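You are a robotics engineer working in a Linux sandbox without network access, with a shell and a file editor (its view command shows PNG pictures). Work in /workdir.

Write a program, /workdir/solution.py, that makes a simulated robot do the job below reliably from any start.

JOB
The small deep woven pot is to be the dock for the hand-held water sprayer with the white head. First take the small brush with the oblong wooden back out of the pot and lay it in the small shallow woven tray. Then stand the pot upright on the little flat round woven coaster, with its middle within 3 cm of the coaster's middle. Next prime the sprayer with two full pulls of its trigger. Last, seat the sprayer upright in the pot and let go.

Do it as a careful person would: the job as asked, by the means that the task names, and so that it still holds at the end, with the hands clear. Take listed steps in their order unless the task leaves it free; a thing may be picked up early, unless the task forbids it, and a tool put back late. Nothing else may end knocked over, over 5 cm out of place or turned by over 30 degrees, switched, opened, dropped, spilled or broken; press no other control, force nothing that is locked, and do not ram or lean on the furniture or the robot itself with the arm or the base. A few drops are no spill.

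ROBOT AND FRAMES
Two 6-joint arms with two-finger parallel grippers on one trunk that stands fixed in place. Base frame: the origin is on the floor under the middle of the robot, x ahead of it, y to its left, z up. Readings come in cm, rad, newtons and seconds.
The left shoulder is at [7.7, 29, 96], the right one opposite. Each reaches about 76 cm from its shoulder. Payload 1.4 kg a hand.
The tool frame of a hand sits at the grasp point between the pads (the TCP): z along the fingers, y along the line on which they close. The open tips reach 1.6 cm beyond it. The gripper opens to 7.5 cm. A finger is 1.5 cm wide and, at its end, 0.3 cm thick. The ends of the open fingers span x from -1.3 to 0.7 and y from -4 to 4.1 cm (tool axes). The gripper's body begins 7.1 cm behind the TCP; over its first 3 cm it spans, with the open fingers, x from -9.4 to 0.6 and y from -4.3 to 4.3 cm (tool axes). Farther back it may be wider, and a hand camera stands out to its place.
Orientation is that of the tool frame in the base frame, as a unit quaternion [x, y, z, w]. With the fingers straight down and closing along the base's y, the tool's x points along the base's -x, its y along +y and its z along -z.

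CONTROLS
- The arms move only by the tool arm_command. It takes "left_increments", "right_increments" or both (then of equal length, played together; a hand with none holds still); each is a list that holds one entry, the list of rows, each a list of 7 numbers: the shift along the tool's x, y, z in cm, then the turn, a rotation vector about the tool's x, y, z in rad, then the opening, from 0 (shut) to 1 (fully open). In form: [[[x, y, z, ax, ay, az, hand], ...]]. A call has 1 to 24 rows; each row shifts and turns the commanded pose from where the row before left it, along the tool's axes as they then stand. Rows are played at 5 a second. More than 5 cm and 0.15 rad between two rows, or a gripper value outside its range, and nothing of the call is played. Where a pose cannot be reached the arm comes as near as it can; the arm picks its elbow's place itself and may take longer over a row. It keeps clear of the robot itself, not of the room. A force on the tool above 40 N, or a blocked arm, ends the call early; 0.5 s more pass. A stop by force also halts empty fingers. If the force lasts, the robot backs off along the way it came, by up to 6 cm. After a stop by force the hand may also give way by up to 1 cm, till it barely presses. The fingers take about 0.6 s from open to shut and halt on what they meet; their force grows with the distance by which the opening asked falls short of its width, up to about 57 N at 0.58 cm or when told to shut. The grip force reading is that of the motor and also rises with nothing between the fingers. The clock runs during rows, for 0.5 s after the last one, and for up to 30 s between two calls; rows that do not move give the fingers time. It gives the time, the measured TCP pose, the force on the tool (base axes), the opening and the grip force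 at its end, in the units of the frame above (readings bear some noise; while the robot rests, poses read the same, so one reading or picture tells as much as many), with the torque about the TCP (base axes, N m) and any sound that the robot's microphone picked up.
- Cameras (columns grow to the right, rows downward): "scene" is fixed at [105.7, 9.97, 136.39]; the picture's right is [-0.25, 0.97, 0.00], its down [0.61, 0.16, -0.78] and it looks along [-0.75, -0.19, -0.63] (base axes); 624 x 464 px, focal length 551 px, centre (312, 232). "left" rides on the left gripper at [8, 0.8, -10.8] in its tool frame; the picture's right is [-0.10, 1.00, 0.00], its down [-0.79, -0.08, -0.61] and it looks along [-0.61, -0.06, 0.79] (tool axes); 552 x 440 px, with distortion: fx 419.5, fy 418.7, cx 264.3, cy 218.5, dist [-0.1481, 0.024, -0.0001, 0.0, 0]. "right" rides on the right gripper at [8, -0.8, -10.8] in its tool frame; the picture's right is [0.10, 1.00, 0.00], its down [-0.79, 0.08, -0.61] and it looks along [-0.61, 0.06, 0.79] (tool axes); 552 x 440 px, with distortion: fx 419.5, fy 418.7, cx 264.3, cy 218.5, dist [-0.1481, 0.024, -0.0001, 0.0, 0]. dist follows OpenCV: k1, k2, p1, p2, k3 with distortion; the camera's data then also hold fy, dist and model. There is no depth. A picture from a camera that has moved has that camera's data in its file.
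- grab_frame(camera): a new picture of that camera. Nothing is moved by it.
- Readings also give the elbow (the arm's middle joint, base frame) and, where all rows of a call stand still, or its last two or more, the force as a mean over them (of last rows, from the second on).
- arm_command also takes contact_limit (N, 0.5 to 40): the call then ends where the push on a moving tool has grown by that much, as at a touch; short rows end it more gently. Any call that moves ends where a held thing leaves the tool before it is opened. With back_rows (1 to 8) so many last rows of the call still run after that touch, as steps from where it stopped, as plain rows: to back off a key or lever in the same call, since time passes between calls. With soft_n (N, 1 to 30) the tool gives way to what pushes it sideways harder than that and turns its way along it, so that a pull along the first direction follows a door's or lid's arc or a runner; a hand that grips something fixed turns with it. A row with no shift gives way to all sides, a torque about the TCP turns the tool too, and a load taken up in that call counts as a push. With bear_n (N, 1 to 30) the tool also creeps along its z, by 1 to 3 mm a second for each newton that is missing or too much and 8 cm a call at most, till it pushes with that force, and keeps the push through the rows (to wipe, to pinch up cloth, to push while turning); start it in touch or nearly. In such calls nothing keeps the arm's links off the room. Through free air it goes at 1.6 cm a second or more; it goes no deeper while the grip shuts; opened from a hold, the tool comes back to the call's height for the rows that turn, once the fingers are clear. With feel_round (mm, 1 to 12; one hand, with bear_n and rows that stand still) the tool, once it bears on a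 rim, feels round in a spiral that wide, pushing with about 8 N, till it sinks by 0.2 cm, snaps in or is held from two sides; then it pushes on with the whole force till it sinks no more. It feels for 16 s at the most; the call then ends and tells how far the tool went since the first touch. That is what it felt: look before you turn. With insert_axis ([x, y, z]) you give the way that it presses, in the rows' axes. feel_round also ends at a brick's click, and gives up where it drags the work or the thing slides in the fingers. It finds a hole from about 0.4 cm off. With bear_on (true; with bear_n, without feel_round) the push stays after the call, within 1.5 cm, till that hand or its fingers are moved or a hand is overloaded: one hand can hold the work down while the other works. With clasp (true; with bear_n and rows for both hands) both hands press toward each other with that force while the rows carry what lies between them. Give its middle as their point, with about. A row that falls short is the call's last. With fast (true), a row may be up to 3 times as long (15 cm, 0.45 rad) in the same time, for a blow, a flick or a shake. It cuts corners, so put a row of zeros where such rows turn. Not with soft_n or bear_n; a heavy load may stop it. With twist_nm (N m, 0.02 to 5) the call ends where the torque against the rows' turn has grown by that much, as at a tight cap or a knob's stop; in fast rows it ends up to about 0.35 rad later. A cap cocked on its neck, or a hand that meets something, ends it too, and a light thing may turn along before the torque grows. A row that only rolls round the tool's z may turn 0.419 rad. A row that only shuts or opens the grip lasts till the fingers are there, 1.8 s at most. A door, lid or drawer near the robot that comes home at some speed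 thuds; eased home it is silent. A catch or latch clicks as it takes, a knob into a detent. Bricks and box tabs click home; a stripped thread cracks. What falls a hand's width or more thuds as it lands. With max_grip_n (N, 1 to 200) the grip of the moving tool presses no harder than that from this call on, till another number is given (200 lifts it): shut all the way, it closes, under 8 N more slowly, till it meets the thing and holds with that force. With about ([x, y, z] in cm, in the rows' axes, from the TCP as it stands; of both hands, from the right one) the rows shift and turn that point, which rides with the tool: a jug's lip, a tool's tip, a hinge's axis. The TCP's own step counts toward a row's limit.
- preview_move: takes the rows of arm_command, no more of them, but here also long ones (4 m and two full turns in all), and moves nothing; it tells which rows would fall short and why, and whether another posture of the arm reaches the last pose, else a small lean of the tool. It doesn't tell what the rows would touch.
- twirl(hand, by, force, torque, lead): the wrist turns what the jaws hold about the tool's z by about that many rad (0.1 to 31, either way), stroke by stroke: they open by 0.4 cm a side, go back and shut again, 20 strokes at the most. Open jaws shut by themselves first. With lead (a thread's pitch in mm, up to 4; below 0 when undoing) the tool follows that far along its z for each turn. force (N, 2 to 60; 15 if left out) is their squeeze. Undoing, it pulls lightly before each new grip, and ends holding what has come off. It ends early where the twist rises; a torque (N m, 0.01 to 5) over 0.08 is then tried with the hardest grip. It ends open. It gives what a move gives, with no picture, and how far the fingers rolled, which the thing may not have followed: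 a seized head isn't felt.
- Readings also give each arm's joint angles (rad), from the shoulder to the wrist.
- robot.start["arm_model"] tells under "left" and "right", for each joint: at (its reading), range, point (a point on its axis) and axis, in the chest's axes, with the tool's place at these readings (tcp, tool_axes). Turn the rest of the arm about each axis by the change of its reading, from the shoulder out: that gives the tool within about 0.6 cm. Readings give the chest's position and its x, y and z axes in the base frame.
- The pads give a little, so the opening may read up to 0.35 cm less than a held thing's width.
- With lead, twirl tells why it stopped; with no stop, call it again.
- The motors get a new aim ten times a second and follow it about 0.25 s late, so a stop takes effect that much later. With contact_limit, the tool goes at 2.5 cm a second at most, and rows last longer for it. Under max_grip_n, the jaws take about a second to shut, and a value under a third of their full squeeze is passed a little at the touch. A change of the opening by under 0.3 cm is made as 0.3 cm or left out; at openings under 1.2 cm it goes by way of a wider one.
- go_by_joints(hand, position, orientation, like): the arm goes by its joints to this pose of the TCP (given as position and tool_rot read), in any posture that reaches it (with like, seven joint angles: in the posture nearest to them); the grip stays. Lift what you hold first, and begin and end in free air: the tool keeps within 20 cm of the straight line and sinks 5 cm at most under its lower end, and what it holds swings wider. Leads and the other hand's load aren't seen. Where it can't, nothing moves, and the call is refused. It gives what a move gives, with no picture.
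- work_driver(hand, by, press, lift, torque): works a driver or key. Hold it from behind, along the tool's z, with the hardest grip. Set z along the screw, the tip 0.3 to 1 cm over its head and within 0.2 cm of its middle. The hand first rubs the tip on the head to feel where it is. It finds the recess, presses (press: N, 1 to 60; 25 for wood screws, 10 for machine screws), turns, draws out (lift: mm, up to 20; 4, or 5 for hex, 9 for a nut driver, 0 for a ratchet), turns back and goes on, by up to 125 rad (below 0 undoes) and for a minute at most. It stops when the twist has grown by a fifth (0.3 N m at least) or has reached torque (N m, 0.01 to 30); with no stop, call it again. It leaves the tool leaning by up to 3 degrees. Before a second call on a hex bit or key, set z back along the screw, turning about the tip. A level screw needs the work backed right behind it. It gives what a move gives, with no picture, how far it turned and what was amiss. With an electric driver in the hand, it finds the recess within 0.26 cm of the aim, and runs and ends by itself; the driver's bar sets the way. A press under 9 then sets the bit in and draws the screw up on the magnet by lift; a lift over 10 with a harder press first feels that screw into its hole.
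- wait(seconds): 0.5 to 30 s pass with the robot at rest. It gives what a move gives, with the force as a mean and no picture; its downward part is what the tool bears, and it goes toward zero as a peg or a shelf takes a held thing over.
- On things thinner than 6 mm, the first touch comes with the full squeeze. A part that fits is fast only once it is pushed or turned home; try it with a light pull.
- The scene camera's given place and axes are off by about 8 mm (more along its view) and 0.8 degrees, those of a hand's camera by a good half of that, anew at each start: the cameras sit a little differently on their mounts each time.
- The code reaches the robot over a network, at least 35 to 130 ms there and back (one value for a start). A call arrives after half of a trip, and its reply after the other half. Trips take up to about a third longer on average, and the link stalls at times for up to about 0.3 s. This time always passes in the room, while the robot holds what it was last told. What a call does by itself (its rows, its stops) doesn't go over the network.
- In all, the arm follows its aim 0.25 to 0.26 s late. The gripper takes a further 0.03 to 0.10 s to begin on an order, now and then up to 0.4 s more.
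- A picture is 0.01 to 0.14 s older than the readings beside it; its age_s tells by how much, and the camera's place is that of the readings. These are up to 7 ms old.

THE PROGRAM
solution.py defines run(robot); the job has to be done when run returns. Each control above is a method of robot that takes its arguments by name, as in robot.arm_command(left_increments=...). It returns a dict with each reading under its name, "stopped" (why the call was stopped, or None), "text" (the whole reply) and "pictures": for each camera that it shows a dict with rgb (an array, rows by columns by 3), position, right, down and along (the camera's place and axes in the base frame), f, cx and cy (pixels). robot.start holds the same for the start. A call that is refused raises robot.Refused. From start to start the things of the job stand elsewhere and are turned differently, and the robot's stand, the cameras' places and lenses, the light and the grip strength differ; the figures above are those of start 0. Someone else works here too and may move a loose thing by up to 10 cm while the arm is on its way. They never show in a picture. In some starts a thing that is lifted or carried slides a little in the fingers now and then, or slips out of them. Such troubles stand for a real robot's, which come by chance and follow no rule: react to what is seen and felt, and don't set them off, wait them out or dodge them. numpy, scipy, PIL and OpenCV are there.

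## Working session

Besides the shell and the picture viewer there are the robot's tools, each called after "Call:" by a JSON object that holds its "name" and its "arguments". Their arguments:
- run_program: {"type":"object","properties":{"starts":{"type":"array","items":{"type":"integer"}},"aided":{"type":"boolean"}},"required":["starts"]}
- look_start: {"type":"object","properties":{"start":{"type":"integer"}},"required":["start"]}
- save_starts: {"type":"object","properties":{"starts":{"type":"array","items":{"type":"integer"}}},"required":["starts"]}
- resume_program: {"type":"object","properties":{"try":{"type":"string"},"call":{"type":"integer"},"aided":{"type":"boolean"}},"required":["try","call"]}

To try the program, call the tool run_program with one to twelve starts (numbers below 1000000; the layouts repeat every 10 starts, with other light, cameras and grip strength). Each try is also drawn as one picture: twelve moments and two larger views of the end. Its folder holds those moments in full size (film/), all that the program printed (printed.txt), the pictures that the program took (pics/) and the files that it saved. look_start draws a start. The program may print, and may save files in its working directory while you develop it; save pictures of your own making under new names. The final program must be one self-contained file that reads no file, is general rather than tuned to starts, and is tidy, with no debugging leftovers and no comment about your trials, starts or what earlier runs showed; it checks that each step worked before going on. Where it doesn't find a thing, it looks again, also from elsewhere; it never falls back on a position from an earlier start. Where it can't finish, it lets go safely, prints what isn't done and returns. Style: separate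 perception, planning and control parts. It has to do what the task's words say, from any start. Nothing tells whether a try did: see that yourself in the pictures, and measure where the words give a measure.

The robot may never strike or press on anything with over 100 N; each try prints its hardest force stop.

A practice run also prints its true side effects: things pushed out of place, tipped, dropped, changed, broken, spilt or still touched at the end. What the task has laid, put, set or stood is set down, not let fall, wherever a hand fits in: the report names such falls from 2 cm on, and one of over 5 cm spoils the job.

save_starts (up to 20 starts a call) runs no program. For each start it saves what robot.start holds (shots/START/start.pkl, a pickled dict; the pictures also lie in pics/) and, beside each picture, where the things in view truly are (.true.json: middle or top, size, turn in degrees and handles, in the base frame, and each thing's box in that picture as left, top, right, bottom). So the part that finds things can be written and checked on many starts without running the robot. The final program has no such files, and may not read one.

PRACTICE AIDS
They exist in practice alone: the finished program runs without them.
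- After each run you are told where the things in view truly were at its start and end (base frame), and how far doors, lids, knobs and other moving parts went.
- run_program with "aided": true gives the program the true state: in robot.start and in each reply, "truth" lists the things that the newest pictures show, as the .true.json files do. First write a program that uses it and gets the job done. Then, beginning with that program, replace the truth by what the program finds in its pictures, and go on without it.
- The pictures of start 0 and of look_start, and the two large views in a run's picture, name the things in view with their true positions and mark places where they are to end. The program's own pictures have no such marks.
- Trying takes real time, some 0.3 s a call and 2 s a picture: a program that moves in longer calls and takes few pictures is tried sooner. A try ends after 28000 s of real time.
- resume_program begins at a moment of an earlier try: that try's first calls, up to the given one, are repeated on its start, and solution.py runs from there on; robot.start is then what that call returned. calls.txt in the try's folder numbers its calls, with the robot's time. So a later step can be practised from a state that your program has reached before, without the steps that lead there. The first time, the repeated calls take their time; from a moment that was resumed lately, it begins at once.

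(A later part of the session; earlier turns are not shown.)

```bash
cd /workdir/dev; cat src/e_kin.py src/f_plan.py
```

```text
# ======================================================================================
# Planning
# ======================================================================================

class Kinematics:
    """Closed-form model of one arm, measured off the robot's own arm model.

    A posture holds the arm's bearing, its shoulder, elbow and wrist angles, and the hand's
    swing and roll.
    """

    # Balls (x, y, z, radius) in the tool frame that enclose a finger, and the hand behind it.
    FINGER = ((0, 0.1, 1.2, 0.45), (-0.1, 0.3, -0.7, 0.6), (-1.5, 0.3, -0.7, 0.6), (-0.2, 0.6, -2.8, 0.8),
              (-1.7, 0.6, -2.8, 0.8), (-3.2, 0.6, -2.8, 0.8), (-0.7, 1.0, -5.2, 1.4), (-4.5, 1.0, -5.2, 1.4))
    HAND = np.array([(x, y, -8.8, 2.6) for x in (-1.0, -4.4, -7.6) for y in (-4.4, 0, 4.4)]
                    + [(-4.4, 0, z, 3.6) for z in (-12.5, -16, -19.5)]
                    + [(1.5, 0, -12.3, 1.5), (5.0, 0, -12.1, 1.5), (8.7, 0.7, -11.8, 1.4), (8.7, -0.7, -11.8, 1.4)])

    def __init__(self, model, chest):
        joints = [i for i, axis in enumerate(model["axis"]) if np.any(axis)]
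        at, ranges, point, axis = (np.array(model[key])[joints] for key in ("at", "range", "point", "axis"))
        ahead = np.cross(axis[1], UP)
        wrist = point[5] + axis[5] * ((point[4] - point[5]) @ axis[5])
        chain = np.array([complex(p[2], (p - point[0]) @ ahead) for p in (*point[1:4], wrist)])
        self.base = np.array([*point[0][:2], 0]) + chest
        self.shoulder, self.links = chain[0], np.abs(np.diff(chain))
        self.wrist = np.array(model["tool_axes"]) @ (wrist - model["tcp"])
        self.straight = at[2] - np.diff(np.angle(np.diff(chain)))[0]
        half = np.diff(ranges)[:, 0] / 2
        self.limits = np.array([(-1.6, 1.6), ranges[1], (self.straight, ranges[2, 1]), ranges[3],
                                (-half[4], half[4]), (-half[5], half[5])])

    def bearing(self, place):
        return np.arctan2(place[..., 1, 3] - self.base[1], place[..., 0, 3] - self.base[0])

    def joints(self, posture):
        """Shoulder, elbow and the two wrist points."""
        slopes = np.cumsum(posture[..., 1:4], -1) - (0, self.straight, 0)
        chain = np.cumsum(self.links * np.exp(1j * slopes), -1)
        chain = self.shoulder + np.concatenate([0 * chain[..., :1], chain], -1)
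        bearing = posture[..., :1]
        return self.base + np.stack([chain.imag * np.cos(bearing), chain.imag * np.sin(bearing), chain.real], -1)

    def tool(self, posture):
        rotation = (turn("z", posture[..., 0]) @ turn("y", posture[..., 1:4].sum(-1))
                    @ turn("x", posture[..., 4]) @ turn("z", posture[..., 5]))
        return pose(self.joints(posture)[..., 3, :] - rotation @ self.wrist, rotation)

    def posture(self, tool):
        """The posture for a tool pose, and its slack: about how many cm are left to any limit."""
        wrist = apply(tool, self.wrist[None])[..., 0, :] - self.base
        bearing = np.arctan2(wrist[..., 1], wrist[..., 0])
        m = turn("z", -bearing) @ tool[..., :3, :3]
        slope = wrapped(np.arctan2(m[..., 0, 2], m[..., 2, 2]) - 2) + 2
        upper, fore, last = self.links
        span = (wrist[..., 2] + 1j * np.hypot(wrist[..., 0], wrist[..., 1])
                - self.shoulder - last * np.exp(1j * slope))
        bend = np.arccos(np.clip((np.abs(span) ** 2 - upper ** 2 - fore ** 2) / (2 * upper * fore), -1, 1))
        lean = np.angle(span) - np.angle(upper + fore * np.exp(1j * bend))
        posture = np.stack([bearing, lean, bend + self.straight, slope - lean - bend - self.straight,
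                            -np.arcsin(np.clip(m[..., 1, 2], -1, 1)), np.arctan2(m[..., 1, 0], m[..., 1, 1])], -1)
        room = 15 * np.minimum(posture - self.limits[:, 0], self.limits[:, 1] - posture)
        return posture, np.minimum(room.min(-1), upper + fore - np.abs(span))

    def balls(self, posture, opening):
        """Centres and radii of balls that enclose fingers, hand and arm, in this order."""
        fingers = [(x, side * (opening / 2 + y), z, radius) for side in (-1, 1) for x, y, z, radius in self.FINGER]
        hand = np.vstack([fingers, self.HAND])
        joints = self.joints(posture)
        shares = np.array([0, 0.25, 0.5, 0.75])[:, None, None]
        arm = joints[..., None, :3, :] * (1 - shares) + joints[..., None, 1:, :] * shares
        arm = arm.reshape(posture.shape[:-1] + (12, 3))
        return (np.concatenate([apply(self.tool(posture), hand[:, :3]), arm], -2),
                np.concatenate([hand[:, 3], np.full(12, 4.2)]))


def aimed(azimuth, tilt):
    """Orientation of a tool with a level closing axis; the tilt counts from straight down."""
    return turn("z", azimuth) @ turn("y", -tilt) @ np.diag([-1.0, 1.0, -1.0])


# How a thing is taken, in the thing's frame: the tool as it comes, and once the thing has settled
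# between the pads; the way out; the opening to come with; the openings that tell of a good hold;
# how awkward the grip is.
Grip = namedtuple("Grip", "tool held way opening widths cost")


def way_out(tool, upward):
    way = upward * UP - tool[:3, 2]
    return way / np.linalg.norm(way)


def brush_grips():
    """Across the wooden back, with the wedge of the fingers about upright."""
    for azimuth, tilt, lean in itertools.product((0, 180), range(0, 61, 10), range(-24, 25, 8)):
        held = pose(2.5 * UP, aimed(azimuth * DEG, tilt * DEG))
        tool = pose(2.5 * UP, turn("x", lean * DEG) @ held[:3, :3])
        yield Grip(tool, held, way_out(tool, 1.2), 6.0, (2.6, 4.4), (lean / 10) ** 2 + ((tilt - 26) / 15) ** 2)


def pot_grips():
    """A pinch of the wall, with one finger inside."""
    for azimuth, side, tilt in itertools.product(range(0, 360, 15), (-1, 1), (25, 35, 45, 53, 60)):
        tool = pose(rotation=turn("z", azimuth * DEG)) @ pose((0.4, side * 5.8, 4.9), aimed(0, tilt * DEG))
        yield Grip(tool, tool, way_out(tool, 0.5), 4.4, (0.12, 1.8), ((tilt - 35) / 15) ** 2)


def sprayer_grips():
    """Low on the collar, clear of the trigger; the tail of the head is above the fingers or between them."""
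    for azimuth, tilt in itertools.product(range(-80, 81, 10), (50, 62, 75, 82, 90)):
        if tilt >= 82 or abs(azimuth) <= 10:
            way = -np.array([np.cos(azimuth * DEG), np.sin(azimuth * DEG), 0])
            tool = pose(14.85 * UP + 0.35 * way, aimed(azimuth * DEG, tilt * DEG))
            opening = 6.5 if abs(azimuth) <= 40 else 4.9
            yield Grip(tool, tool, way, opening, (2.9, 4.1), (azimuth / 70) ** 2 + ((tilt - 88) / 12) ** 2)


def trigger_grips():
    """From the side: one finger behind the collar, the other before the trigger."""
    for side, tilt in itertools.product((-1, 1), (78, 84, 90)):
        tool = pose((1.4, -0.4 * side, 14.95), aimed(side * np.pi / 2, tilt * DEG))
        yield Grip(tool, tool, np.array([0, -side, 0]), FULL_OPENING, (4.6, 6.5), ((tilt - 88) / 8) ** 2)


GRIPS = {"brush": list(brush_grips()), "pot": list(pot_grips()), "sprayer": list(sprayer_grips()),
         "trigger": list(trigger_grips())}
STAND_OFF = 9.0
Choice = namedtuple("Choice", "cost hand grip")


class Planner:
    """Chooses hands, grips and ways by reach and by the room left to everything else."""

    HALF_WIDTH = 54                             # of the space that the arms keep to
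    MIDDLE = np.array([50.0, 0.0, TABLE_Z])     # of the space that both hands reach

    def __init__(self, world):
        self.world = world
        self.failed = []        # (hand, tool pose) of the grips that did not work out

    # ---- room and reach ----

    def room(self, hand, postures, opening, taken=None, other_posture=None):
        """Least distance from the arm to anything.

        The fingers may meet a thing that is to be taken, and come close to what that rests on.
        """
        world, other = self.world, other_hand(hand)
        centres, radii = world.balls(hand, postures, opening)
        is_finger = np.arange(len(radii)) < 2 * len(Kinematics.FINGER)
        room = np.minimum(centres[..., 2] - TABLE_Z + 2.5 * is_finger, self.HALF_WIDTH - np.abs(centres[..., 1]))
        # Things that are not part of the job may stand to either side of those that are.
        sides = [world.place(name)[1, 3] for name in world.standing()] + [-26, 26]
        inside = np.minimum(centres[..., 1] - min(sides), max(sides) - centres[..., 1]) + 14
        room = np.minimum(room, np.maximum(inside, centres[..., 2] - TABLE_Z - 11))
        for name in world.standing():
            distance = clearance(centres, name, world.place(name)) - radii
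            if name == taken:
                distance = distance + 99 * is_finger
            elif name in RESTS_ON.get(taken, ()):
                distance = np.where(is_finger, 2 * distance + 1.5, distance)
            room = np.minimum(room, distance + radii)
        posture = world.posture[other] if other_posture is None else other_posture
        for centre, radius in list(zip(*world.balls(other, posture, FULL_OPENING)))[::2]:
            room = np.minimum(room, np.linalg.norm(centres - centre, axis=-1) - radius - 3)
        return (room - radii).min(-1)

    def posture(self, hand, tools):
        return self.world.arms[hand].posture(self.world.as_read(hand, tools))

    def cost(self, hand, tools, opening, taken):
        """How bad each set of tool poses (the last axis) is, with the other hand at rest."""
        postures, slack = self.posture(hand, tools)
        cost, reached = np.full(slack.shape[:-1], np.inf), slack.min(-1) > 0
        if reached.any():
            rest = self.posture(other_hand(hand), self.rest(other_hand(hand), self.MIDDLE))[0]
            room = self.room(hand, postures[reached], opening, taken, rest).min(-1)
            cost[reached] = (1.5 * (2.5 - slack[reached].min(-1)).clip(0) ** 2 + (3.5 - room).clip(0) ** 2
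                             + 0.4 * (postures[reached][..., 4:] ** 2).sum(-1).mean(-1) + np.where(room > 0, 0, np.inf))
        return cost

    # ---- grips and goals ----

    def rest(self, hand, watched):
        """A pose out of the other hand's way, with this point in its camera's view."""
        base = self.world.arms[hand].base
        position = np.array([base[0] + 24, 1.15 * base[1], TABLE_Z + 25])
        ahead = (watched - position)[:2]
        tilt = np.arctan2(np.linalg.norm(ahead) + 12, position[2] + 6 - watched[2]) - 26 * DEG
        azimuth = np.arctan2(ahead[1], ahead[0])
        return pose(position, aimed(np.clip(azimuth, -60 * DEG, 60 * DEG), np.clip(tilt, 10 * DEG, 45 * DEG)))

    def reach_cost(self, hand, name, place, grips, lift):
        """The cost of coming to each grip on a thing at each of these places, and of lifting it."""
        tools = place[..., None, :, :] @ np.array([grip.tool for grip in grips])
        ways = (place[..., None, :3, :3] @ np.array([grip.way for grip in grips])[..., None])[..., 0]
        keys = [shifted(tools, distance * ways) for distance in (0, 2, 4.5, STAND_OFF)] + [shifted(tools, lift * UP)]
        return self.cost(hand, np.stack(keys, -3), grips[0].opening, name)

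    def choices(self, name, grips, lift=0.0):
        """All ways to grip a thing where it is, best first; grips like those that failed come later."""
        place, result = self.world.place(name), []
        tools = place @ np.array([grip.tool for grip in grips])
        for hand in HANDS:
            costs = self.reach_cost(hand, name, place, grips, lift) + [grip.cost for grip in grips]
            costs += sum(4 * np.exp(-(way_length(tool, tools, 12) / 6) ** 2) for h, tool in self.failed if h == hand)
            result += [Choice(cost, hand, grip) for cost, grip in zip(costs, grips) if np.isfinite(cost)]
        return sorted(result, key=lambda choice: choice.cost)

    def goals(self, name, base):
        """Poses in which a thing may be put down on a base, and their costs."""
        middle = self.world.place(base)[:3, 3] + FLOOR * UP
        offsets = np.vstack([(0, 0, 0), lathe(*[(r, 0) for r in {"pot": (0.8, 1.6)}.get(name, (0.6,))], sides=8)])
        turns = np.arange(-150, 151, 10) * DEG
        places = pose((middle + offsets)[:, None], turn("z", yaw_of(self.world.place(name)) + turns))
        return places.reshape(-1, 4, 4), (2.5 * (offsets ** 2).sum(1)[:, None] + 0.6 * turns ** 2).ravel()

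    def parking(self, name):
        """Poses in which a thing stands free on the table, handy for what comes next, and their costs."""
        world = self.world
        spots = self.MIDDLE + box(np.arange(-12, 13, 4), np.arange(-20, 21, 4), (0,))
        room = np.min([clearance(spots, other, world.place(other), solid=True) for other in world.standing()], axis=0)
        places = pose(spots[room > 10][:, None], turn("z", np.arange(0, 360, 30) * DEG)).reshape(-1, 4, 4)
        costs = 0.15 * gap(places, pose(self.MIDDLE))
        if name == "sprayer":
            costs += np.min([self.reach_cost(h, name, places, GRIPS["trigger"], 0).min(-1) for h in HANDS], axis=0).clip(0, 20)
        return places, costs

    def best_goal(self, hand, name, grip, goals):
        places, costs = goals
        costs = costs + self.reach_cost(hand, name, places, [grip._replace(tool=grip.held)], self.lift(name))[:, 0]
        return costs.min(initial=np.inf), places[np.argmin(costs)] if len(costs) else None

    def lift(self, name):
        return POT_HEIGHT + 2 if "pot" in RESTS_ON[name] else 3.0

    def transfer(self, name, goals):
        """The hand and grip with which a thing is best taken to one of these goals, if there are any."""
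        best = None
        for choice in self.choices(name, GRIPS[name], self.lift(name)):
            if best is None or choice.cost < best.cost:
                cost = choice.cost + self.best_goal(choice.hand, name, choice.grip, goals)[0]
                if cost < (best.cost if best else np.inf):
                    best = choice._replace(cost=cost)
        return best

    # ---- ways ----

    def transit(self, hand, tool):
        """Tool poses that take an empty hand to a pose by its joints, clear of everything."""
        world, arm = self.world, self.world.arms[hand]

        def detours(end):
            back = -np.array([np.cos(arm.bearing(end)), np.sin(arm.bearing(end)), 0])
            shifts = np.array([up * UP + inward * back for up, inward in ((8, 0), (16, 5), (5, 10), (14, 18))])
            postures = self.posture(hand, shifted(end, shifts))[0].clip(*(arm.limits + (0.1, -0.1)).T)
            return [[]] + [[posture] for posture in postures]

        start, goal, best = world.posture[hand], self.posture(hand, tool)[0], (np.inf,)
        middles = ([], [self.posture(hand, self.rest(hand, self.MIDDLE))[0]])
        for middle, leave, arrive in itertools.product(middles, detours(world.tool(hand)), detours(tool)):
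            knots = np.array([start, *leave, *middle, *arrive, goal])
            way = np.r_[0, np.cumsum(np.linalg.norm(np.diff(knots, axis=0) * (45, 45, 30, 20, 15, 10), axis=1))]
            if way[-1] / 100 < best[0]:
                samples = np.linspace(0, way[-1], int(way[-1] / 2.5) + 2)
                postures = np.stack([np.interp(samples, way, column) for column in knots.T], -1)
                room = self.room(hand, postures, FULL_OPENING)
                wanted = np.minimum(room[0] + 0.15 * samples, room[-1] + 0.15 * samples[::-1]).clip(None, 5)
                lack = (wanted - room).max()
                best = min(best, (way[-1] / 100 + lack, lack, postures), key=lambda option: option[0])
        if best[1] > 3.5:
            raise Setback("there is no free way for the arm")
        return list(arm.tool(best[2][1:]) @ world.hand_error(hand, best[2][1:]))

    def heights(self, name, places):
        """How far each pose of a load on its way has to be raised to clear the table and all things."""
        lifts = np.arange(-8, 26, 0.5)
        points = apply(places, POINTS[name][::3] if len(POINTS[name]) > 60 else POINTS[name])
        points = points + lifts[:, None, None, None] * UP
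        free = points[..., 2].min(-1) > TABLE_Z + FLOOR + 2
        for other in self.world.standing():
            room = clearance(points, other, self.world.place(other), solid=True).min(-1)
            ends = room[lifts == 0][0, [0, -1]]
            free &= room > min([2.2, *ends[ends > 0.7] - 0.2])
        return lifts[len(lifts) - np.argmin(np.vstack([free[::-1], 0 * free[:1]]), axis=0).clip(1)]

    def carry(self, hand, goal):
        """Tool poses that take the load straight up, and then to just above a goal."""
        world, name = self.world, self.world.held[hand]
        start, end = world.tool(hand), goal @ inv(world.place(name)) @ world.tool(hand)
        shares = np.linspace(0, 1, int(way_length(start, end, 8) / 1.5) + 6)[:, None]
        across = np.cross(UP, (end - start)[:3, 3])
        rotations = start[:3, :3] @ rotation_of(shares * vector_of(start[:3, :3].T @ end[:3, :3]))
        best = (np.inf, None)
        for bow in (0, -0.2, 0.2, -0.45, 0.45, -0.8, 0.8):
            if 2 * abs(bow) + 0.3 * (max(start[2, 3], end[2, 3]) - TABLE_Z) > best[0]:
                break
            spots = start[:3, 3] + shares * (end - start)[:3, 3] + bow * 2 * shares * (1 - shares) * across
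            needed = spots[:, 2] + self.heights(name, pose(spots, rotations) @ inv(end) @ goal)
            for extra in (0, 4, 10):
                heights = needed + extra * (4 * shares * (1 - shares))[:, 0] ** 0.5
                spots[:, 2] = (heights - 1.5 * np.linalg.norm(spots[:, None, :2] - spots[:, :2], axis=-1)).max(1)
                postures, slack = self.posture(hand, pose(spots, rotations))
                room = self.room(hand, postures, world.opening[hand]).min()
                cost = 0.3 * (spots[:, 2].max() - TABLE_Z) + 2 * abs(bow) + max(0, 3 - room) ** 2 + max(0, 1 - slack.min()) ** 2
                if room > 0 and slack.min() > -1.5 and cost < best[0]:
                    best = (cost, list(pose(spots, rotations)))
        if best[1] is None:
            raise Setback(f"there is no free way for the {name}")
        return best[1]
```

```bash
cd /workdir/dev; cat src/b_picture.py; cat build.sh; cat devtail.py; cat rp.py; cat hz.py
```

```text
# ======================================================================================
# Perception
# ======================================================================================

def disc(size):
    size = max(3, int(size) | 1)
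    return cv2.getStructuringElement(cv2.MORPH_ELLIPSE, (size, size))


def blurred(image, sigma):
    return cv2.GaussianBlur(image, (0, 0), sigma)


def lookup(image, pixels):
    """Interpolated values of an image at these pixels; zero outside of it."""
    flat = np.clip(pixels, -9, 9999).reshape(-1, pixels.shape[-2], 2).astype(np.float32)
    rows = [cv2.remap(image, flat[i:i + 30000], None, cv2.INTER_LINEAR)
            for i in range(0, len(flat), 30000)]
    return np.vstack(rows).reshape(pixels.shape[:-1])


class Picture:
    """One picture with its lens, and the cues by which the things show in it."""

    def __init__(self, camera, data):
        self.camera, self.rgb = camera, data["rgb"].astype(np.float32)
        self.focal = np.array([data["f"], data.get("fy", data["f"])])
        self.centre = np.array([data["cx"], data["cy"]]) - 0.5
        self.radial = data.get("dist", (0, 0))[:2]
        axes = np.array([data["right"], data["down"], data["along"]]).T
        self.given_pose = pose(data["position"], Rotation.from_matrix(axes).as_matrix())
        self.cues = {}

    def project(self, points):
        """Pixels of points in the camera's frame."""
        flat = points[..., :2] / np.maximum(points[..., 2:], 0.5)
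        r2 = np.minimum((flat ** 2).sum(-1, keepdims=True), 1.2)
        return flat * (1 + self.radial[0] * r2 + self.radial[1] * r2 ** 2) * self.focal + self.centre

    def scale(self, points):
        """Pixels per cm at points in the camera's frame."""
        return self.focal[0] / np.maximum(points[..., 2], 4.0)

    def cover(self, solids):
        """Mask of the pixels that these convex solids cover (points in the camera's frame)."""
        mask = np.zeros(self.rgb.shape[:2], np.uint8)
        for points in solids:
            if points[:, 2].max() > 1:
                hull = cv2.convexHull(np.round(self.project(points)).astype(np.int32))
                cv2.fillConvexPoly(mask, hull, 1)
        return mask

    def cue(self, kind, scale):
        """Map from 0 to 1 of how much each pixel looks like this kind, at about this scale."""
        scale = 1.3 ** round(np.log(scale) / np.log(1.3)) if kind in ("weave", "wood") else 0
        if (kind, scale) not in self.cues:
            self.cues[kind, scale] = np.clip(getattr(self, "_" + kind)(scale), 0, 1).astype(np.float32)
        return self.cues[kind, scale]

    def _weave(self, scale):
        grey = np.log(blurred(self.rgb.mean(2), max(0.5, 0.04 * scale)) + 8)
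        kernel = disc(max(7, 0.8 * scale))
        ripple = (cv2.morphologyEx(grey, cv2.MORPH_CLOSE, kernel)
                  - cv2.morphologyEx(grey, cv2.MORPH_OPEN, kernel))
        return (ripple - 0.12) / 0.35

    def _wood(self, scale):
        colour = np.log(blurred(self.rgb, max(0.7, 0.04 * scale)) + 15)
        red, yellow = (tint - np.median(tint) for tint in (colour[..., 0] - colour[..., 1], colour[..., 1] - colour[..., 2]))
        warm = np.minimum((red - 0.06) / 0.08, (0.7 - yellow) / 0.15).clip(0, 1) * (1 - self.cue("weave", scale))
        light = np.exp(colour[..., 0])
        brightest = cv2.dilate(cv2.morphologyEx(warm * light, cv2.MORPH_OPEN, disc(0.7 * scale)), np.ones((int(4 * scale),) * 2))
        warm *= ((light / (brightest + 1) - 0.35) / 0.2).clip(0, 1)
        return cv2.morphologyEx(warm, cv2.MORPH_OPEN, disc(0.7 * scale))

    def _blue(self, _):
        colour = blurred(self.rgb, 0.6)
        colour = colour / np.median(colour.reshape(-1, 3) / (colour.mean(2).reshape(-1, 1) + 1), axis=0)
        return ((colour[..., 2] - colour[..., 0]) / (colour[..., 2] + 15) - 0.15) / 0.3

    def _dark(self, _):
        return (5.5 - np.log(blurred(self.rgb[..., 0], 0.6) + 8)) / 3


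def outline(pixels, count):
    """Evenly spaced samples on the convex outline of projected points (many sets at once).

    Gives the two point indices between which each sample lies, its share of the way from the
    first to the second, its pixel and the outward normal.
    """
    angles = np.linspace(0, 2 * np.pi, count, endpoint=False) + 0.01
    corners = np.argmax(pixels @ np.array([np.cos(angles), np.sin(angles)]), axis=-2)
    starts = np.take_along_axis(pixels, corners[..., None], -2)
    steps = np.roll(starts, -1, -2) - starts
    lengths = np.linalg.norm(steps, axis=-1) + 1e-9
    ends = np.cumsum(lengths, -1)
    way = (np.arange(count) + 0.5) / count * ends[..., -1:]
    side = (way[..., None] > ends[..., None, :]).sum(-1)
    first, second, length, end = (np.take_along_axis(a, side, -1)
                                  for a in (corners, np.roll(corners, -1, -1), lengths, ends))
    start, step = (np.take_along_axis(a, side[..., None], -2) for a in (starts, steps))
    share = 1 - (end - way) / length
    normal = step[..., ::-1] * (1, -1) / length[..., None]
    return first, second, share, start + share[..., None] * step, normal


# A measurement of a small step away from a pose, as information matrix and vector; how many
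# points of the outline have an edge in the picture, and their share of those in view.
Match = namedtuple("Match", "matrix vector count share")
SCATTER = np.random.default_rng(0).normal(size=(900, 6)) * np.repeat([0, 0.15, 0.4, 1, 1.4], [1, 99, 200, 400, 200])[:, None]


class Sighting:
    """Matches the parts of one thing against one picture; poses are in the camera's frame."""

    PROBE = {"weave": 0.7, "wood": 0.6, "blue": 0.3, "dark": 0.15}   # cm either side of an outline
    CONTRAST = {"weave": 0.25, "wood": 0.3, "blue": 0.35, "dark": 0.06}
    SEARCH = {"weave": 1.2, "wood": 1.1, "blue": 0.6, "dark": 0.2}   # cm within which edges are sought

    def __init__(self, picture, parts, hidden, near):
        self.picture, self.all_parts = picture, parts
        self.parts = [p for p in parts if p.cue]
        self.kind = self.parts[0].cue
        self.middle = self.parts[0].points.mean(0)
        self.seen = np.ones(picture.rgb.shape[:2], np.float32) - hidden
        self.cue = picture.cue(self.kind, float(self.scale(near)))

    def scale(self, place):
        return self.picture.scale(apply(place, self.middle[None]))[..., 0]

    def stepped(self, place, steps):
        """The poses after small steps, which turn the thing about the middle of its first part."""
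        return place @ pose(self.middle) @ nudge(steps) @ pose(-self.middle)

    def fill(self, places):
        """How much the middle of the first part looks like the thing at each pose; a cheap test."""
        core = self.middle + np.abs(self.parts[0].points - self.middle).max(0)[[1, 1, 2]] * lathe((0.7, 0.3), sides=6)
        return lookup(self.cue * self.seen, self.picture.project(apply(places, core))).mean(-1)

    def score(self, places, parts=None):
        """Contrast across the outline at each pose (to 1), and the share of the outline in view."""
        reach = np.maximum(self.PROBE[self.kind] * self.scale(places), 1.5)[..., None, None]
        contrast, shown = [], []
        for part in self.parts[:parts]:
            *_, pixel, normal = outline(self.picture.project(apply(places, part.points)), 24)
            inner, outer = pixel - reach * normal, pixel + reach * normal
            seen = lookup(self.seen, inner) * lookup(self.seen, outer)
            contrast.append(seen * (lookup(self.cue, inner) - lookup(self.cue, outer)))
            shown.append(seen)
        weights = np.array([2.0] + [1.0] * (len(shown) - 1))
        return (np.average(np.mean(values, -1), 0, weights) for values in (contrast, shown))

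    def edges(self, place, search):
        """Outline points, their normals, their edges in the picture, and how many are in view."""
        scale = float(self.scale(place))
        width = int(max(3, self.PROBE[self.kind] * scale))
        reach = int(max(5, 2 * search * self.SEARCH[self.kind] * scale))
        offsets = 0.5 * (np.arange(-reach - width, reach + width) + 0.5)
        found, in_view = [], 0
        for part in self.parts:
            first, second, share, _, normal = outline(self.picture.project(apply(place, part.points)), 60)
            points = part.points[first] + share[:, None] * (part.points[second] - part.points[first])
            pixel = self.picture.project(apply(place, points))
            probes = pixel[:, None] + offsets[:, None] * normal[:, None]
            sums = np.pad(np.cumsum(lookup(self.cue, probes), 1), ((0, 0), (1, 0)))
            step = (2 * sums[:, width:-width] - sums[:, :-2 * width] - sums[:, 2 * width:]) / width
            best = np.argmax(step - 0.05 * np.linspace(-1, 1, 2 * reach + 1) ** 2, axis=1)
            edge = pixel + 0.5 * (best - reach)[:, None] * normal
            across = np.array([-0.5, 0, 0.5])[:, None] * width * normal[:, None]
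            sharp = (step.max(1) > self.CONTRAST[self.kind]) & (best > 0) & (best < 2 * reach)
            clear = [lookup(self.seen, at[:, None] + across).min(1) > 0.9 for at in (pixel, edge)]
            shown = clear[0] & (clear[1] | ~sharp) & ~self.screened(part, place, points)
            good = shown & sharp
            found.append((points[good], normal[good], edge[good]))
            in_view += shown.sum()
        return *(np.vstack(column) for column in zip(*found)), in_view

    def screened(self, part, place, points):
        """Which points of a part lie behind, or at the joint with, another part of the thing."""
        eye = inv(place)[:3, 3]
        rays = (eye - points) / np.linalg.norm(eye - points, axis=1, keepdims=True)
        way = points[:, None] + np.arange(0, 8, 0.5)[:, None] * rays[:, None]
        result = np.zeros(len(points), bool)
        for other in self.all_parts:
            if other is not part:
                faces = ConvexHull(other.points).equations
                result |= ((way @ faces[:, :3].T + faces[:, 3]).max(-1) < 0.08).any(1)
        return result

    def guess(self, place, covariance):
        """The likely step away from a pose after which the outline has the most contrast."""
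        root, best = np.linalg.cholesky(covariance), np.zeros(6)
        for draws in (SCATTER, 0.25 * SCATTER[::3]):
            draws = best + draws
            score, _ = self.score(self.stepped(place, draws @ root.T))
            best = draws[np.argmax(score - 0.004 * (draws ** 2).sum(1))]
        return root @ best

    def fit(self, place, covariance):
        """Measures the step from a pose to where the picture shows the thing; None if it doesn't."""
        step, prior = self.guess(place, covariance), inv(4 * covariance)
        noise = 0.7 + {"weave": 0.07, "wood": 0.09}.get(self.kind, 0.01) * float(self.scale(place))
        trials = np.vstack([np.zeros(6), 1e-4 * np.eye(6)])
        for search in (1.0, 0.8, 0.6, 0.5):
            points, normal, edge, in_view = self.edges(self.stepped(place, step), search)
            if len(points) < 8:
                return None
            for _ in range(3):
                misses = ((edge - self.picture.project(apply(self.stepped(place, step + trials), points))) * normal).sum(-1)
                miss, slope = misses[0], (misses[0] - misses[1:]).T / 1e-4
                spread = max(noise, 1.5 * np.median(np.abs(miss)))
                weight = 0.2 / noise ** 2 / (1 + (miss / spread) ** 2) ** 2
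                matrix, vector = slope.T @ (weight[:, None] * slope), slope.T @ (weight * (miss + slope @ step))
                step = np.linalg.solve(prior + matrix, vector)
        count = (np.abs(miss) < 2.7 * noise).sum()
        return Match(matrix, vector, count, count / in_view)
#!/bin/bash
cd /workdir/dev; cat src/*.py > /workdir/solution.py
[ "$1" = final ] || cat devtail.py >> /workdir/solution.py
python -c "import ast;ast.parse(open('/workdir/solution.py').read())" && wc -l /workdir/solution.py


# ---- development only ----
import pickle as _pk, time as _tm, traceback as _tb
_N={'small bristle brush':'brush','small woven tray':'tray','woven pot':'pot','woven coaster':'coaster','water sprayer':'sprayer'}
class _Rec:
    def __init__(s,robot): s._r=robot; s.start=robot.start; s.Refused=robot.Refused; s.log=[('start',{},s._pack(robot.start))]
    def _pack(s,r):
        r=dict(r); r['pictures']={c:{**p,'rgb':cv2.imencode('.png',np.ascontiguousarray(p['rgb']))[1]} for c,p in (r.get('pictures') or {}).items()}; return r
    def __getattr__(s,n):
        def f(**k):
            try: r=getattr(s._r,n)(**k)
            except s.Refused as e: s.log.append((n,k,{'refused':str(e)})); raise
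            s.log.append((n,k,s._pack(r))); return r
        return f
_run=run
def run(robot):
    rec=_Rec(robot)
    try: _run(rec)
    except Exception: _tb.print_exc()
    finally: _pk.dump(rec.log,open('log.pkl','wb'))
"""replay a logged run:  rp.py RUN [-v] [-r lo,hi] [-p call,call,...] [-f (follow the log even if the code differs)]"""
import sys,os,glob
run_=sys.argv[1]
if '-n' not in sys.argv:
    d=f'/tmp/src_{run_}'; os.makedirs(d,exist_ok=True); open(d+'/a.py','w').write(open(f'/workdir/runs/{run_}/solution.py').read().split('# ---- development only')[0]); os.environ['SRC']=d
from lib import *
import inspect
V='-v' in sys.argv
PICS=[int(x) for x in sys.argv[sys.argv.index('-p')+1].split(',')] if '-p' in sys.argv else []
LO,HI=[int(x) for x in sys.argv[sys.argv.index('-r')+1].split(',')] if '-r' in sys.argv else (0,max(PICS)+3 if PICS else 9999)
L=load(run_); ZOOM=[sys.argv[sys.argv.index('-m')+1]] if '-m' in sys.argv else None
class End(BaseException): pass
class R:
    class Refused(Exception): pass
    def __init__(s): s.start=unpack(L[0][2]); s.i=0; s.T=truth_poses(s.start.get('truth',[])); s.calls=[0,0,0]
    def __getattr__(s,n):
        def f(**k):
            s.i+=1
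            if s.i>=len(L) or s.i>HI: raise End
            if L[s.i][0]!=n or (n=='grab_frame' and k!=L[s.i][1]): print('DIVERGED at',s.i,n,L[s.i][0]); raise End
            r=L[s.i][2]; s.calls.append(s.i)
            if 'refused' in r: raise s.Refused(r['refused'])
            s.T.update(truth_poses(r.get('truth') or []))
            if n=='arm_command' and V and s.i>=LO:
                h='left' if 'left_increments' in k else 'right'; rows=np.array(L[s.i][1][h+'_increments'][0]); p=job.world.read[h]
                for row in rows: p=p@nudge(row[:6])
                e=(tcp(r,h)-p)[:3,3]; ang=np.linalg.norm(vector_of(tcp(r,h)[:3,:3]@p[:3,:3].T))/DEG
                fn=[f.function for f in inspect.stack(0)[2:9] if f.function not in ('follow','advance','send','<lambda>','run','<genexpr>','<module>')][:2]
                print(f"{s.i:3d} {h[0]} {'/'.join(fn[::-1])} n{len(rows)} at{np.round(r[h+'_position'],1)} m{np.round(e,1)} {ang:.0f}d o{r[h+'_opening']:.2f} F{np.round(r[h+'_ft_force']).astype(int)}",r['stopped'] or '','REACH' if 'out of reach' in r['text'] else '',r.get('heard',''))
            return unpack(r)
        return f
rob=R(); job=Job(rob); ims=[]
_study=Eyes.study
def study(self,pics):
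    w=self.world; TR.clear(); before={n:w.place(n) for n in w.anchor}; seen=_study(self,pics); o=''
    for p,i in zip(pics,rob.calls[-len(pics):]):
        o+=f' {i}{p.camera[0]}: '+', '.join(trtext(t) for t in TR if t['pic'] is p)
        if i in PICS:
            im=p.rgb.astype(np.uint8)
            for t in TR:
                if t['pic'] is p:
                    draw(im,p,SHAPES[t['name']],t['pre'],(255,0,0),1)
                    if t['match']: draw(im,p,SHAPES[t['name']],t['place'],(0,255,0) if t['ok'] else (255,0,255),1)
            if '-m' in sys.argv:
                E=inv(w.eye(p)); draw(im,p,[Part('x',q.points) for q in SHAPES['sprayer'][4:]],E@w.place('sprayer'),(0,255,255),1)
                for h in HANDS:
                    if np.linalg.norm((w.tool(h)-w.place('sprayer'))[:2,3])<12: draw(im,p,[Part('x',finger(sd,w.opening[h],True)) for sd in (-1,1)],E@w.tool(h),(255,255,0),1)
                if p.camera!=ZOOM[0]: 
                    c=p.project(apply(E@w.place('sprayer'),np.array([[0,0,16.]])))[0].astype(int); x0,y0=max(0,c[0]-92),max(0,c[1]-73); im=cv2.resize(im[y0:y0+146,x0:x0+184],None,fx=3,fy=3,interpolation=cv2.INTER_CUBIC)
            cv2.putText(im,f'{i} {p.camera}',(5,18),0,.6,(255,255,0),2); ims.append(im)
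    o+=' ||'
    for n in SHAPES:
        if seen[n] and n in rob.T: e=err(w,n,rob.T); o+=f" {n[:3]}{'*'*(n in w.held.values())}({e[0]:.1f},{e[1]:.1f}"+(f',{e[2]:.0f}d' if n in YAW_PERIOD else '')+(f',t{e[3]:.0f}' if abs(e[3])>2.5 else '')+')'
        if n in before and gap(before[n],w.place(n))>1.5 and rob.i: o+=f' JUMP {n[:3]} {gap(before[n],w.place(n)):.1f}'
    if '-t' in sys.argv:
        for p in pics:
            h=p.camera
            if h in HANDS:
                for n in ('sprayer','pot','brush'):
                    if n in w.anchor and h in seen[n] and np.linalg.norm((w.place(n)-w.tool(h))[:2,3])<12:
                        t=inv(w.place(n))@w.tool(h); z=t[:3,2]; o+=f'\n        {h} in {n}: {np.round(t[:3,3],1)} az {np.arctan2(z[1],z[0])/DEG:.0f} tilt {np.arccos(-z[2])/DEG:.0f} roll {np.arcsin(t[2,1])/DEG:.0f}'
    if rob.i>=LO and (V or 'JUMP' in o): print('   ',o)
    return seen
Eyes.study=study
try: job.run()
except End: pass
if ims: mont(ims,'../view/a.png',3)
"""hazards from the truth of aided runs: hz.py GLOB"""
from lib import *
for d in sorted(glob.glob(f'/workdir/runs/{sys.argv[1]}*')):
    L=pickle.load(open(d+'/log.pkl','rb')); last={}; rel={}; out=[]; held=None
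    for i,(n,k,r) in enumerate(L):
        if 'refused' in r: out.append(f'{i} refused '+r['refused'][:100]); continue
        if 'left_position' not in r: continue
        if r.get('stopped'): out.append(f'{i} '+r['stopped'][:70])
        was=held; held=None
        for h in HANDS:
            if r[h+'_finger_force']>20 and .1<r[h+'_opening']<4.3:
                held=(h,'pot' if r[h+'_opening']<1.9 else 'sprayer' if r[h+'_position'][2]>85 and not (was and was[1]=='brush') else 'brush'); held=was if was and was[0]==h else held
        for t in r.get('truth') or []:
            if t['name'] not in NAMES or 'centre' not in t: continue
            nm=NAMES[t['name']]; c=np.array(t['centre'],float); tl=t.get('tilt',0)
            dist=min(np.linalg.norm(tcp(r,h)[:3,3]-c) for h in HANDS)
            if held and held[1]==nm:
                h=held[0]; x=(inv(tcp(r,h))@[*c,1])[:3]
                if nm in rel and (np.linalg.norm(x-rel[nm][0])>.7 or abs(tl-rel[nm][1])>6): out.append(f"{i} {nm} in hand {np.round(x-rel[nm][0],1)} tilt {rel[nm][1]}->{tl} o{r[h+'_opening']} foot {t['foot_top_z'][0]}")
                rel[nm]=(x,tl)
            else:
                if nm in last and (np.linalg.norm(c-last[nm][0])>1 or abs(tl-last[nm][1])>6): out.append(f"{i} {nm} {'(was held) '*(nm in rel)}moved {np.round(c-last[nm][0],1)} since {last[nm][2]} tilt {last[nm][1]}->{tl} yaw {last[nm][3]}->{t['yaw']} hand {dist:.0f}")
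                rel.pop(nm,None)
            last[nm]=(c,tl,i,t['yaw'])
    print(os.path.basename(d),len(L),'calls',*['\n   '+o for o in out[:12]])
```

```bash
cd /workdir/dev; python rp.py 010_start119 -v -r 100,215 2>&1 | cut -c1-210 | tail -135
```

```text
100 r reach/settle n3 at[56.4 11.7 88.2] m[0.1 0.1 0.5] 1d o6.45 F[-6 -4  3]   
     101r: spr 53/0.87 || spr(-0.4,-0.4,-2d)
102 r reach/settle n2 at[57.1 13.3 87.9] m[ 0.  -0.1  0.1] 1d o6.45 F[-5 -4  3]   
     103r: spr 50/0.79 || spr(-0.4,-0.4,-3d)
104 r reach/settle n5 at[58.7 16.1 87.7] m[ 0.   0.  -0.1] 0d o6.45 F[-9 -9  4]   
105 r pick/set_opening n2 at[58.7 16.2 87.6] m[ 0.   0.  -0.1] 0d o3.58 F[-3 -3  2]   
106 r pick/take_weight n7 at[58.7 16.1 89.7] m[-0.2 -0.3 -5.7] 7d o3.58 F[ 5  3 -6]   
107 r move/put n5 at[60.  12.2 91.3] m[-0.2  0.5  0.6] 1d o2.05 F[5 4 1]   
108 r move/put n5 at[60.8  9.3 93.7] m[-0.1 -0.1 -0.2] 0d o2.05 F[ 4  2 -5]   
109 r move/put n5 at[62.   4.8 96.1] m[-0.4  0.1 -0.4] 1d o2.05 F[ 4  3 -4]   
110 r move/put n5 at[63.9 -0.6 96.2] m[-0.  -0.1  0. ] 1d o2.05 F[ 4  2 -2]   
111 r move/put n1 at[64.3 -1.4 96.5] m[0.1 0.1 0.9] 1d o2.05 F[ 4  2 -2]   
Trying to seat the sprayer in the pot: the sprayer has slipped
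112 r release/set_opening n4 at[64.3 -1.3 97.7] m[0.1 0.1 1.2] 3d o6.55 F[ 1  1 -4]   
113 r release/leave n3 at[62.8 -3.5 99.3] m[ 0.3 -0.2  1.5] 2d o6.55 F[ 6  2 -2]   
114 r release/leave n5 at[60.6 -5.2 96.8] m[-0.   0.1 -0. ] 0d o6.55 F[ 6  2 -1]   
115 r release/leave n3 at[58.9 -7.5 96.5] m[ 0.1 -0.1  0.1] 0d o6.55 F[ 7  2 -4]   
116 r release/leave n1 at[58.2 -8.2 96.4] m[ 0.  -0.1  0.1] 0d o6.55 F[ 6  2 -2]   
     117s: tra 50/1.00, pot XX 16/0.36, bru 60/1.00, spr XX 53/0.56, pot 47/1.00 118l: tra 14/0.64, pot XX 19/0.49, bru 24/0.63, spr 156/0.92, pot XX 11/0.41 119r:  || tra(-0.7,-0.1) pot(-0.3,-0.5) JUMP pot 12.
120 r reach/go n7 at[63.2 -7.1 87.8] m[-0.1 -0.3  0.8] 1d o6.55 F[-5 -3  4]   
121 r reach/set_opening n2 at[63.1 -7.  87.8] m[-0.   0.   0.1] 0d o6.55 F[-2 -1  3]   
     122s: tra 48/1.00, pot 47/1.00, coa 28/0.97, bru 60/1.00, spr 68/0.84 123r: spr 36/0.90 || tra(-0.6,-0.1) pot(-0.3,-0.5) coa(-0.2,-0.2) bru(-0.3,0.2,-1d) spr(0.6,-0.5,1d,t-8)
124 r reach/settle n3 at[65.4 -4.  88.1] m[ 0.2 -0.2  0.3] 1d o6.55 F[-6 -4  4]   
     125r: spr 31/0.76 || spr(0.7,-0.4,0d,t-8)
126 r reach/settle n2 at[67.3 -2.8 88.6] m[-0.1 -0.   0.3] 1d o6.55 F[-7 -4  4]   
     127r: spr 28/0.74 || spr(0.7,-0.4,0d,t-8)
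128 r reach/settle n5 at[70.4 -1.4 88.4] m[-0.   0.1 -0. ] 0d o6.55 F[-6 -4  2]   
129 r pick/set_opening n2 at[70.4 -1.3 88.3] m[-0.   0.  -0.1] 0d o3.62 F[-4 -2  2]   
130 r pick/take_weight n7 at[70.6 -1.4 90.9] m[-0.1 -0.1 -5.3] 7d o3.62 F[ 6  2 -6]   
131 r move/put n6 at[70.5 -1.9 96.5] m[-0.7  0.4 -0.4] 1d o3.62 F[ 8  4 -6]   
132 r move/put n5 at[71.4 -7.  96.4] m[ 0.1 -0.3 -0.5] 1d o3.62 F[ 8  2 -4]   
133 r move/put n5 at[ 72.  -11.1  96.8] m[0.1 0.1 0.3] 1d o3.62 F[ 6  2 -4]   
     134s: tra 17/1.00, pot 45/0.98, coa 60/1.00, spr 48/0.83 135r: spr XX 0/0.00, spr XX 0/0.00 136l: tra 16/0.73, pot XX 16/0.37, coa 41/0.68, bru XX 22/0.58, spr 123/0.95, bru 46/0.77 || tra(-0.5,-0.1) pot(-
137 r put/settle n3 at[ 71.6 -11.1  97.1] m[ 0.4 -0.3  2. ] 1d o3.62 F[ 1  0 -1]   
138 r move/put n8 at[ 71.6 -10.8  89.7] m[ 0.4  0.1 -0.8] 1d o3.62 F[-9 -2  2]   
139 r move/put n2 at[ 71.7 -11.   89.2] m[-0.1  0.4  0.1] 0d o3.62 F[-6 -1  1]   
140 r put/touch_down n2 at[ 71.7 -11.   88.5] m[ 0.  -0.   0.1] 0d o3.62 F[-7 -1  1]   
141 r put/touch_down n2 at[ 71.8 -11.   88.5] m[0.2 0.1 0.7] 1d o3.62 F[-6 -2  1]   
142 r put/touch_down n4 at[ 71.8 -10.9  88.4] m[ 0.4 -0.   2.4] 5d o3.62 F[-4 -1  2]   
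143 r release/set_opening n4 at[ 71.8 -10.9  88.4] m[0. 0. 0.] 0d o6.53 F[-1 -1  0]   
144 r release/leave n4 at[ 69.5 -11.9  88.5] m[ 0.2  0.2 -0.6] 1d o6.53 F[ 6  2 -4]   
145 r release/leave n4 at[ 66.7 -13.1  88.2] m[-0.1  0.  -0.1] 0d o6.53 F[ 5  2 -4]   
146 r release/leave n3 at[ 64.4 -14.2  88.3] m[ 0.1 -0.   0.1] 1d o6.53 F[ 4  1 -4]   
147 r release/leave n1 at[ 64.1 -14.3  88.3] m[0.6 0.2 0.1] 0d o6.53 F[ 4  2 -4]  REACH 
     148r: spr 34/0.81 || spr(0.4,-0.7,1d)
     149s: tra 28/1.00, pot 52/1.00, coa 60/1.00, bru XX 0/0.00, spr 78/0.81 || tra(-0.5,-0.2) pot(-0.1,-0.5) coa(-0.2,-0.3) spr(-0.2,-0.7,-1d)
     150s: tra 28/1.00, pot 49/1.00, coa 60/1.00, bru XX 0/0.00, spr 78/0.81 || tra(-0.5,-0.2) pot(-0.1,-0.5) coa(-0.2,-0.3) spr(-0.3,-0.7,-1d)
151 l watch/go n4 at[30.4 34.4 97.1] m[0.2 0.1 0.4] 1d o7.50 F[ 0 -1  0]   
152 r reach/go n4 at[ 64.8 -15.3  88.6] m[-0.2 -0.1 -0.1] 1d o6.53 F[-2  0 -2]   
153 r reach/set_opening n2 at[ 64.8 -15.3  88.6] m[0. 0. 0.] 0d o6.53 F[ 0  0 -2]   
     154s: tra 18/1.00, pot 48/1.00, coa 60/1.00, spr 76/0.80 155r: spr 40/1.00 || tra(-0.5,-0.2) pot(-0.0,-0.4) coa(-0.2,-0.2) spr(-0.3,-0.7,-1d)
156 r reach/settle n4 at[ 67.7 -13.2  88.5] m[ 0.1 -0.2  1.6] 2d o6.53 F[-8 -2  4]   
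     157r: spr 40/1.00 || spr(-0.3,-0.6,-1d)
158 r reach/settle n2 at[ 69.8 -11.9  88.5] m[ 0.1 -0.1  0. ] 0d o6.53 F[-7 -2  3]   
     159r: spr 29/0.76 || spr(-0.3,-0.6,-1d)
160 r reach/settle n5 at[ 72.5 -10.1  88.5] m[ 0.1 -0.   0. ] 0d o6.53 F[-9 -2  3]   
161 r pick/set_opening n2 at[ 72.5 -10.   88.6] m[0. 0. 0.] 0d o3.58 F[-5 -2  2]   
162 r pick/take_weight n7 at[ 72.8 -10.   93.9] m[-0.  -0.1 -2.4] 3d o2.10 F[0 0 0] stopped in row 7 (right hand): the held thing left the tool; the commanded pose is now the measured one  
Trying to stand the pot on the coaster: the right arm was stopped in row 7 (right hand): the held thing left the tool; the commanded pose is now the measured one
163 r release/set_opening n4 at[ 72.8 -10.1  93.8] m[-0.  -0.  -0.1] 0d o6.47 F[1 0 1]   
164 r release/leave n4 at[ 70.2 -11.6  93.6] m[ 0.1  0.2 -0.8] 1d o6.47 F[ 8  2 -3]   
165 r release/leave n3 at[ 67.6 -13.3  93.4] m[ 0.  -0.1 -0.1] 0d o6.47 F[ 6  1 -5]   
166 r release/leave n3 at[ 65.1 -14.6  93.2] m[ 0.1  0.1 -0.1] 0d o6.47 F[ 5  2 -2]   
     167s: tra 21/1.00, pot 46/1.00, coa 60/1.00, spr 65/0.68 || tra(-0.5,-0.2) pot(-0.0,-0.4) coa(-0.2,-0.2)
168 r reach/go n6 at[ 64.8 -11.7  88.6] m[-0.1 -0.4  1.5] 1d o6.47 F[-3 -2  0]   
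169 r reach/set_opening n2 at[ 64.8 -11.7  88.6] m[-0.  0. -0.] 0d o6.47 F[-3 -2  2]   
     170s: tra 39/1.00, pot 46/1.00, coa 60/1.00, bru XX 16/0.55, spr 66/0.69, bru 60/1.00 171r: spr 46/0.88 || tra(-0.5,-0.2) pot(-0.0,-0.4) coa(-0.2,-0.2) bru(-0.1,0.2,-1d) JUMP bru 2.8 spr(0.1,-0.4,-1d)
172 r reach/settle n2 at[ 67.  -10.3  88.6] m[-0.1  0.1  0.1] 0d o6.47 F[-6 -4  2]   
     173r: spr 63/0.79 || spr(0.1,-0.4,-1d)
174 r reach/settle n2 at[ 69.4 -10.4  88.4] m[-0.1  0.3 -0.1] 0d o6.47 F[-6 -2  2]   
     175r: spr 60/0.79 || spr(0.1,-0.5,-1d)
176 r reach/settle n4 at[ 72.6 -10.7  88.4] m[ 0.  0. -0.] 0d o6.47 F[-6 -3  2]   
177 r pick/set_opening n2 at[ 72.6 -10.6  88.4] m[0.1 0.1 0. ] 0d o3.55 F[-4 -1  2]   
178 r pick/take_weight n8 at[ 72.8 -10.6  92.2] m[-0.5 -0.2 -4.7] 6d o3.77 F[-1 -1 -4]   
179 r move/put n5 at[70.6 -9.3 95.2] m[-0.1 -0.4 -0.8] 1d o2.15 F[ 8  3 -3]   
180 r move/put n5 at[66.  -6.1 96.4] m[ 0.2 -0.1 -0.2] 1d o2.15 F[ 8  3 -4]   
181 r move/put n7 at[62.1 -3.9 92.6] m[0.3 0.  1.7] 2d o2.15 F[ 2  1 -4]   
182 r move/put n6 at[58.5 -1.2 92.5] m[ 0.7 -0.4  0.4] 2d o2.15 F[ 5  2 -1]   
183 r move/put n6 at[53.1  2.4 92.4] m[ 0.4 -0.1  2. ] 4d o2.15 F[4 1 0]   
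184 r move/put n4 at[50.5  4.4 92.4] m[ 0.8 -0.1  2.1] 4d o2.12 F[4 0 1]   
Trying to stand the pot on the coaster: the sprayer has slipped
185 r release/set_opening n4 at[49.4  5.2 91.3] m[-1.1  0.8 -1.1] 3d o6.47 F[3 0 0]   
186 r release/leave n3 at[46.9  3.5 90.8] m[-0.3  0.2 -0.6] 2d o6.47 F[ 3  2 -1]   
187 r release/leave n3 at[44.7  1.6 90.6] m[-0.3 -0.1 -1. ] 2d o6.47 F[ 5  4 -4]   
188 r release/leave n4 at[42.7 -0.1 92. ] m[ 0.  -0.   0.3] 0d o6.47 F[0 1 2]   
     189s: tra 60/1.00, pot XX 0/0.00, coa XX 0/0.00, bru 60/1.00, spr 94/0.82, pot 46/0.77, coa 54/1.00 || tra(-0.4,-0.1) pot(0.5,-0.3) JUMP pot 23.5 coa(-0.1,-0.3) JUMP coa 9.6 bru(-0.1,0.2,-1d) spr(-0.6,-0.3
190 r watch/go n18 at[ 39.7 -12.5  93.3] m[-0.5 -0.  -0.1] 1d o6.47 F[ 3  1 -3]   
191 r watch/go n18 at[ 36.2 -31.3  93.1] m[0.1 0.1 0. ] 1d o6.47 F[-1  1 -2]   
192 r watch/go n7 at[ 30.8 -34.2  97.1] m[ 0.2  0.1 -0.1] 0d o6.47 F[-1  4 -4]   
193 l reach/go n18 at[41.  21.8 97.4] m[0.2 0.1 0.1] 0d o7.50 F[3 0 3]   
194 l reach/go n18 at[40.  5. 97.] m[-0.2 -0.2  0.4] 1d o7.50 F[-1 -1  3]   
195 l reach/go n10 at[41.5  4.4 86.9] m[-0.  -0.1 -0.1] 0d o7.50 F[-1 -2  4]   
196 l reach/set_opening n2 at[41.4  4.5 86.8] m[-0.1  0.1 -0.1] 0d o6.50 F[ 0 -2  2]   
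     197s: tra 60/1.00, pot 41/0.95, coa 56/1.00, bru 60/1.00, spr 94/0.82 198l: spr 127/0.95 || tra(-0.3,-0.2) pot(0.6,-0.4) coa(0.0,-0.4) bru(0.0,0.1,-1d) spr(-0.2,-0.4,0d)
199 l reach/settle n4 at[46.4  3.4 87.9] m[0.1 0.  0.3] 0d o6.50 F[-4  3  2]   
200 l reach/settle n1 at[45.8  3.8 87.2] m[ 0.3  0.1 -0. ] 0d o6.50 F[1 1 2]   
     201l: spr 124/0.95 || spr(-0.2,-0.4,0d)
202 l reach/settle n3 at[48.2  2.6 87.6] m[-0.5 -0.1 -0.2] 0d o6.50 F[-3  2  2]   
     203l: spr 51/0.72 || spr(-0.1,-0.4,1d)
204 l reach/settle n1 at[48.2  3.1 87.5] m[ 0.1 -0.1 -0.1] 0d o6.50 F[ 1 -2  1]   
205 l reach/settle n6 at[51.5  2.3 87.7] m[-0.2  0.2  0.2] 0d o6.50 F[-3  2  2]   
206 l pick/set_opening n2 at[51.7  2.5 87.9] m[0.2 0.1 0.2] 1d o3.58 F[-2  1  1]   
207 l pick/take_weight n6 at[51.7  2.5 90.1] m[-0.7  0.5 -4.3] 7d o3.58 F[ 0  0 -6]   
208 l move/put n5 at[50.7  2.  96.3] m[-0.   0.2  0.3] 1d o3.58 F[ 4 -3 -5]   
209 l move/put n5 at[46.8 -1.6 96.2] m[ 0.1 -0.2  0.4] 1d o3.58 F[ 5 -5 -4]   
210 l move/put n5 at[43.5 -3.9 94. ] m[ 0.2 -0.   0.8] 1d o3.58 F[ 2 -1 -1]   
211 l move/put n5 at[40.9 -6.1 90.2] m[-0.2  0.  -0.3] 1d o3.58 F[-2  3 -1]   
212 l move/put n3 at[38.7 -8.  90.3] m[ 0.2 -0.2  0.5] 1d o3.58 F[-1  7 -1]   
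     213s: tra 60/1.00, pot 54/0.96, coa 56/1.00, bru 60/1.00, spr 49/0.94 214l: spr 25/0.86 215r: tra XX 11/1.00, pot 36/0.71, bru XX 13/1.00, spr XX 56/0.55 || tra(-0.3,-0.2) pot(0.6,-0.3) coa(0.0,-0.4) bru(0
```

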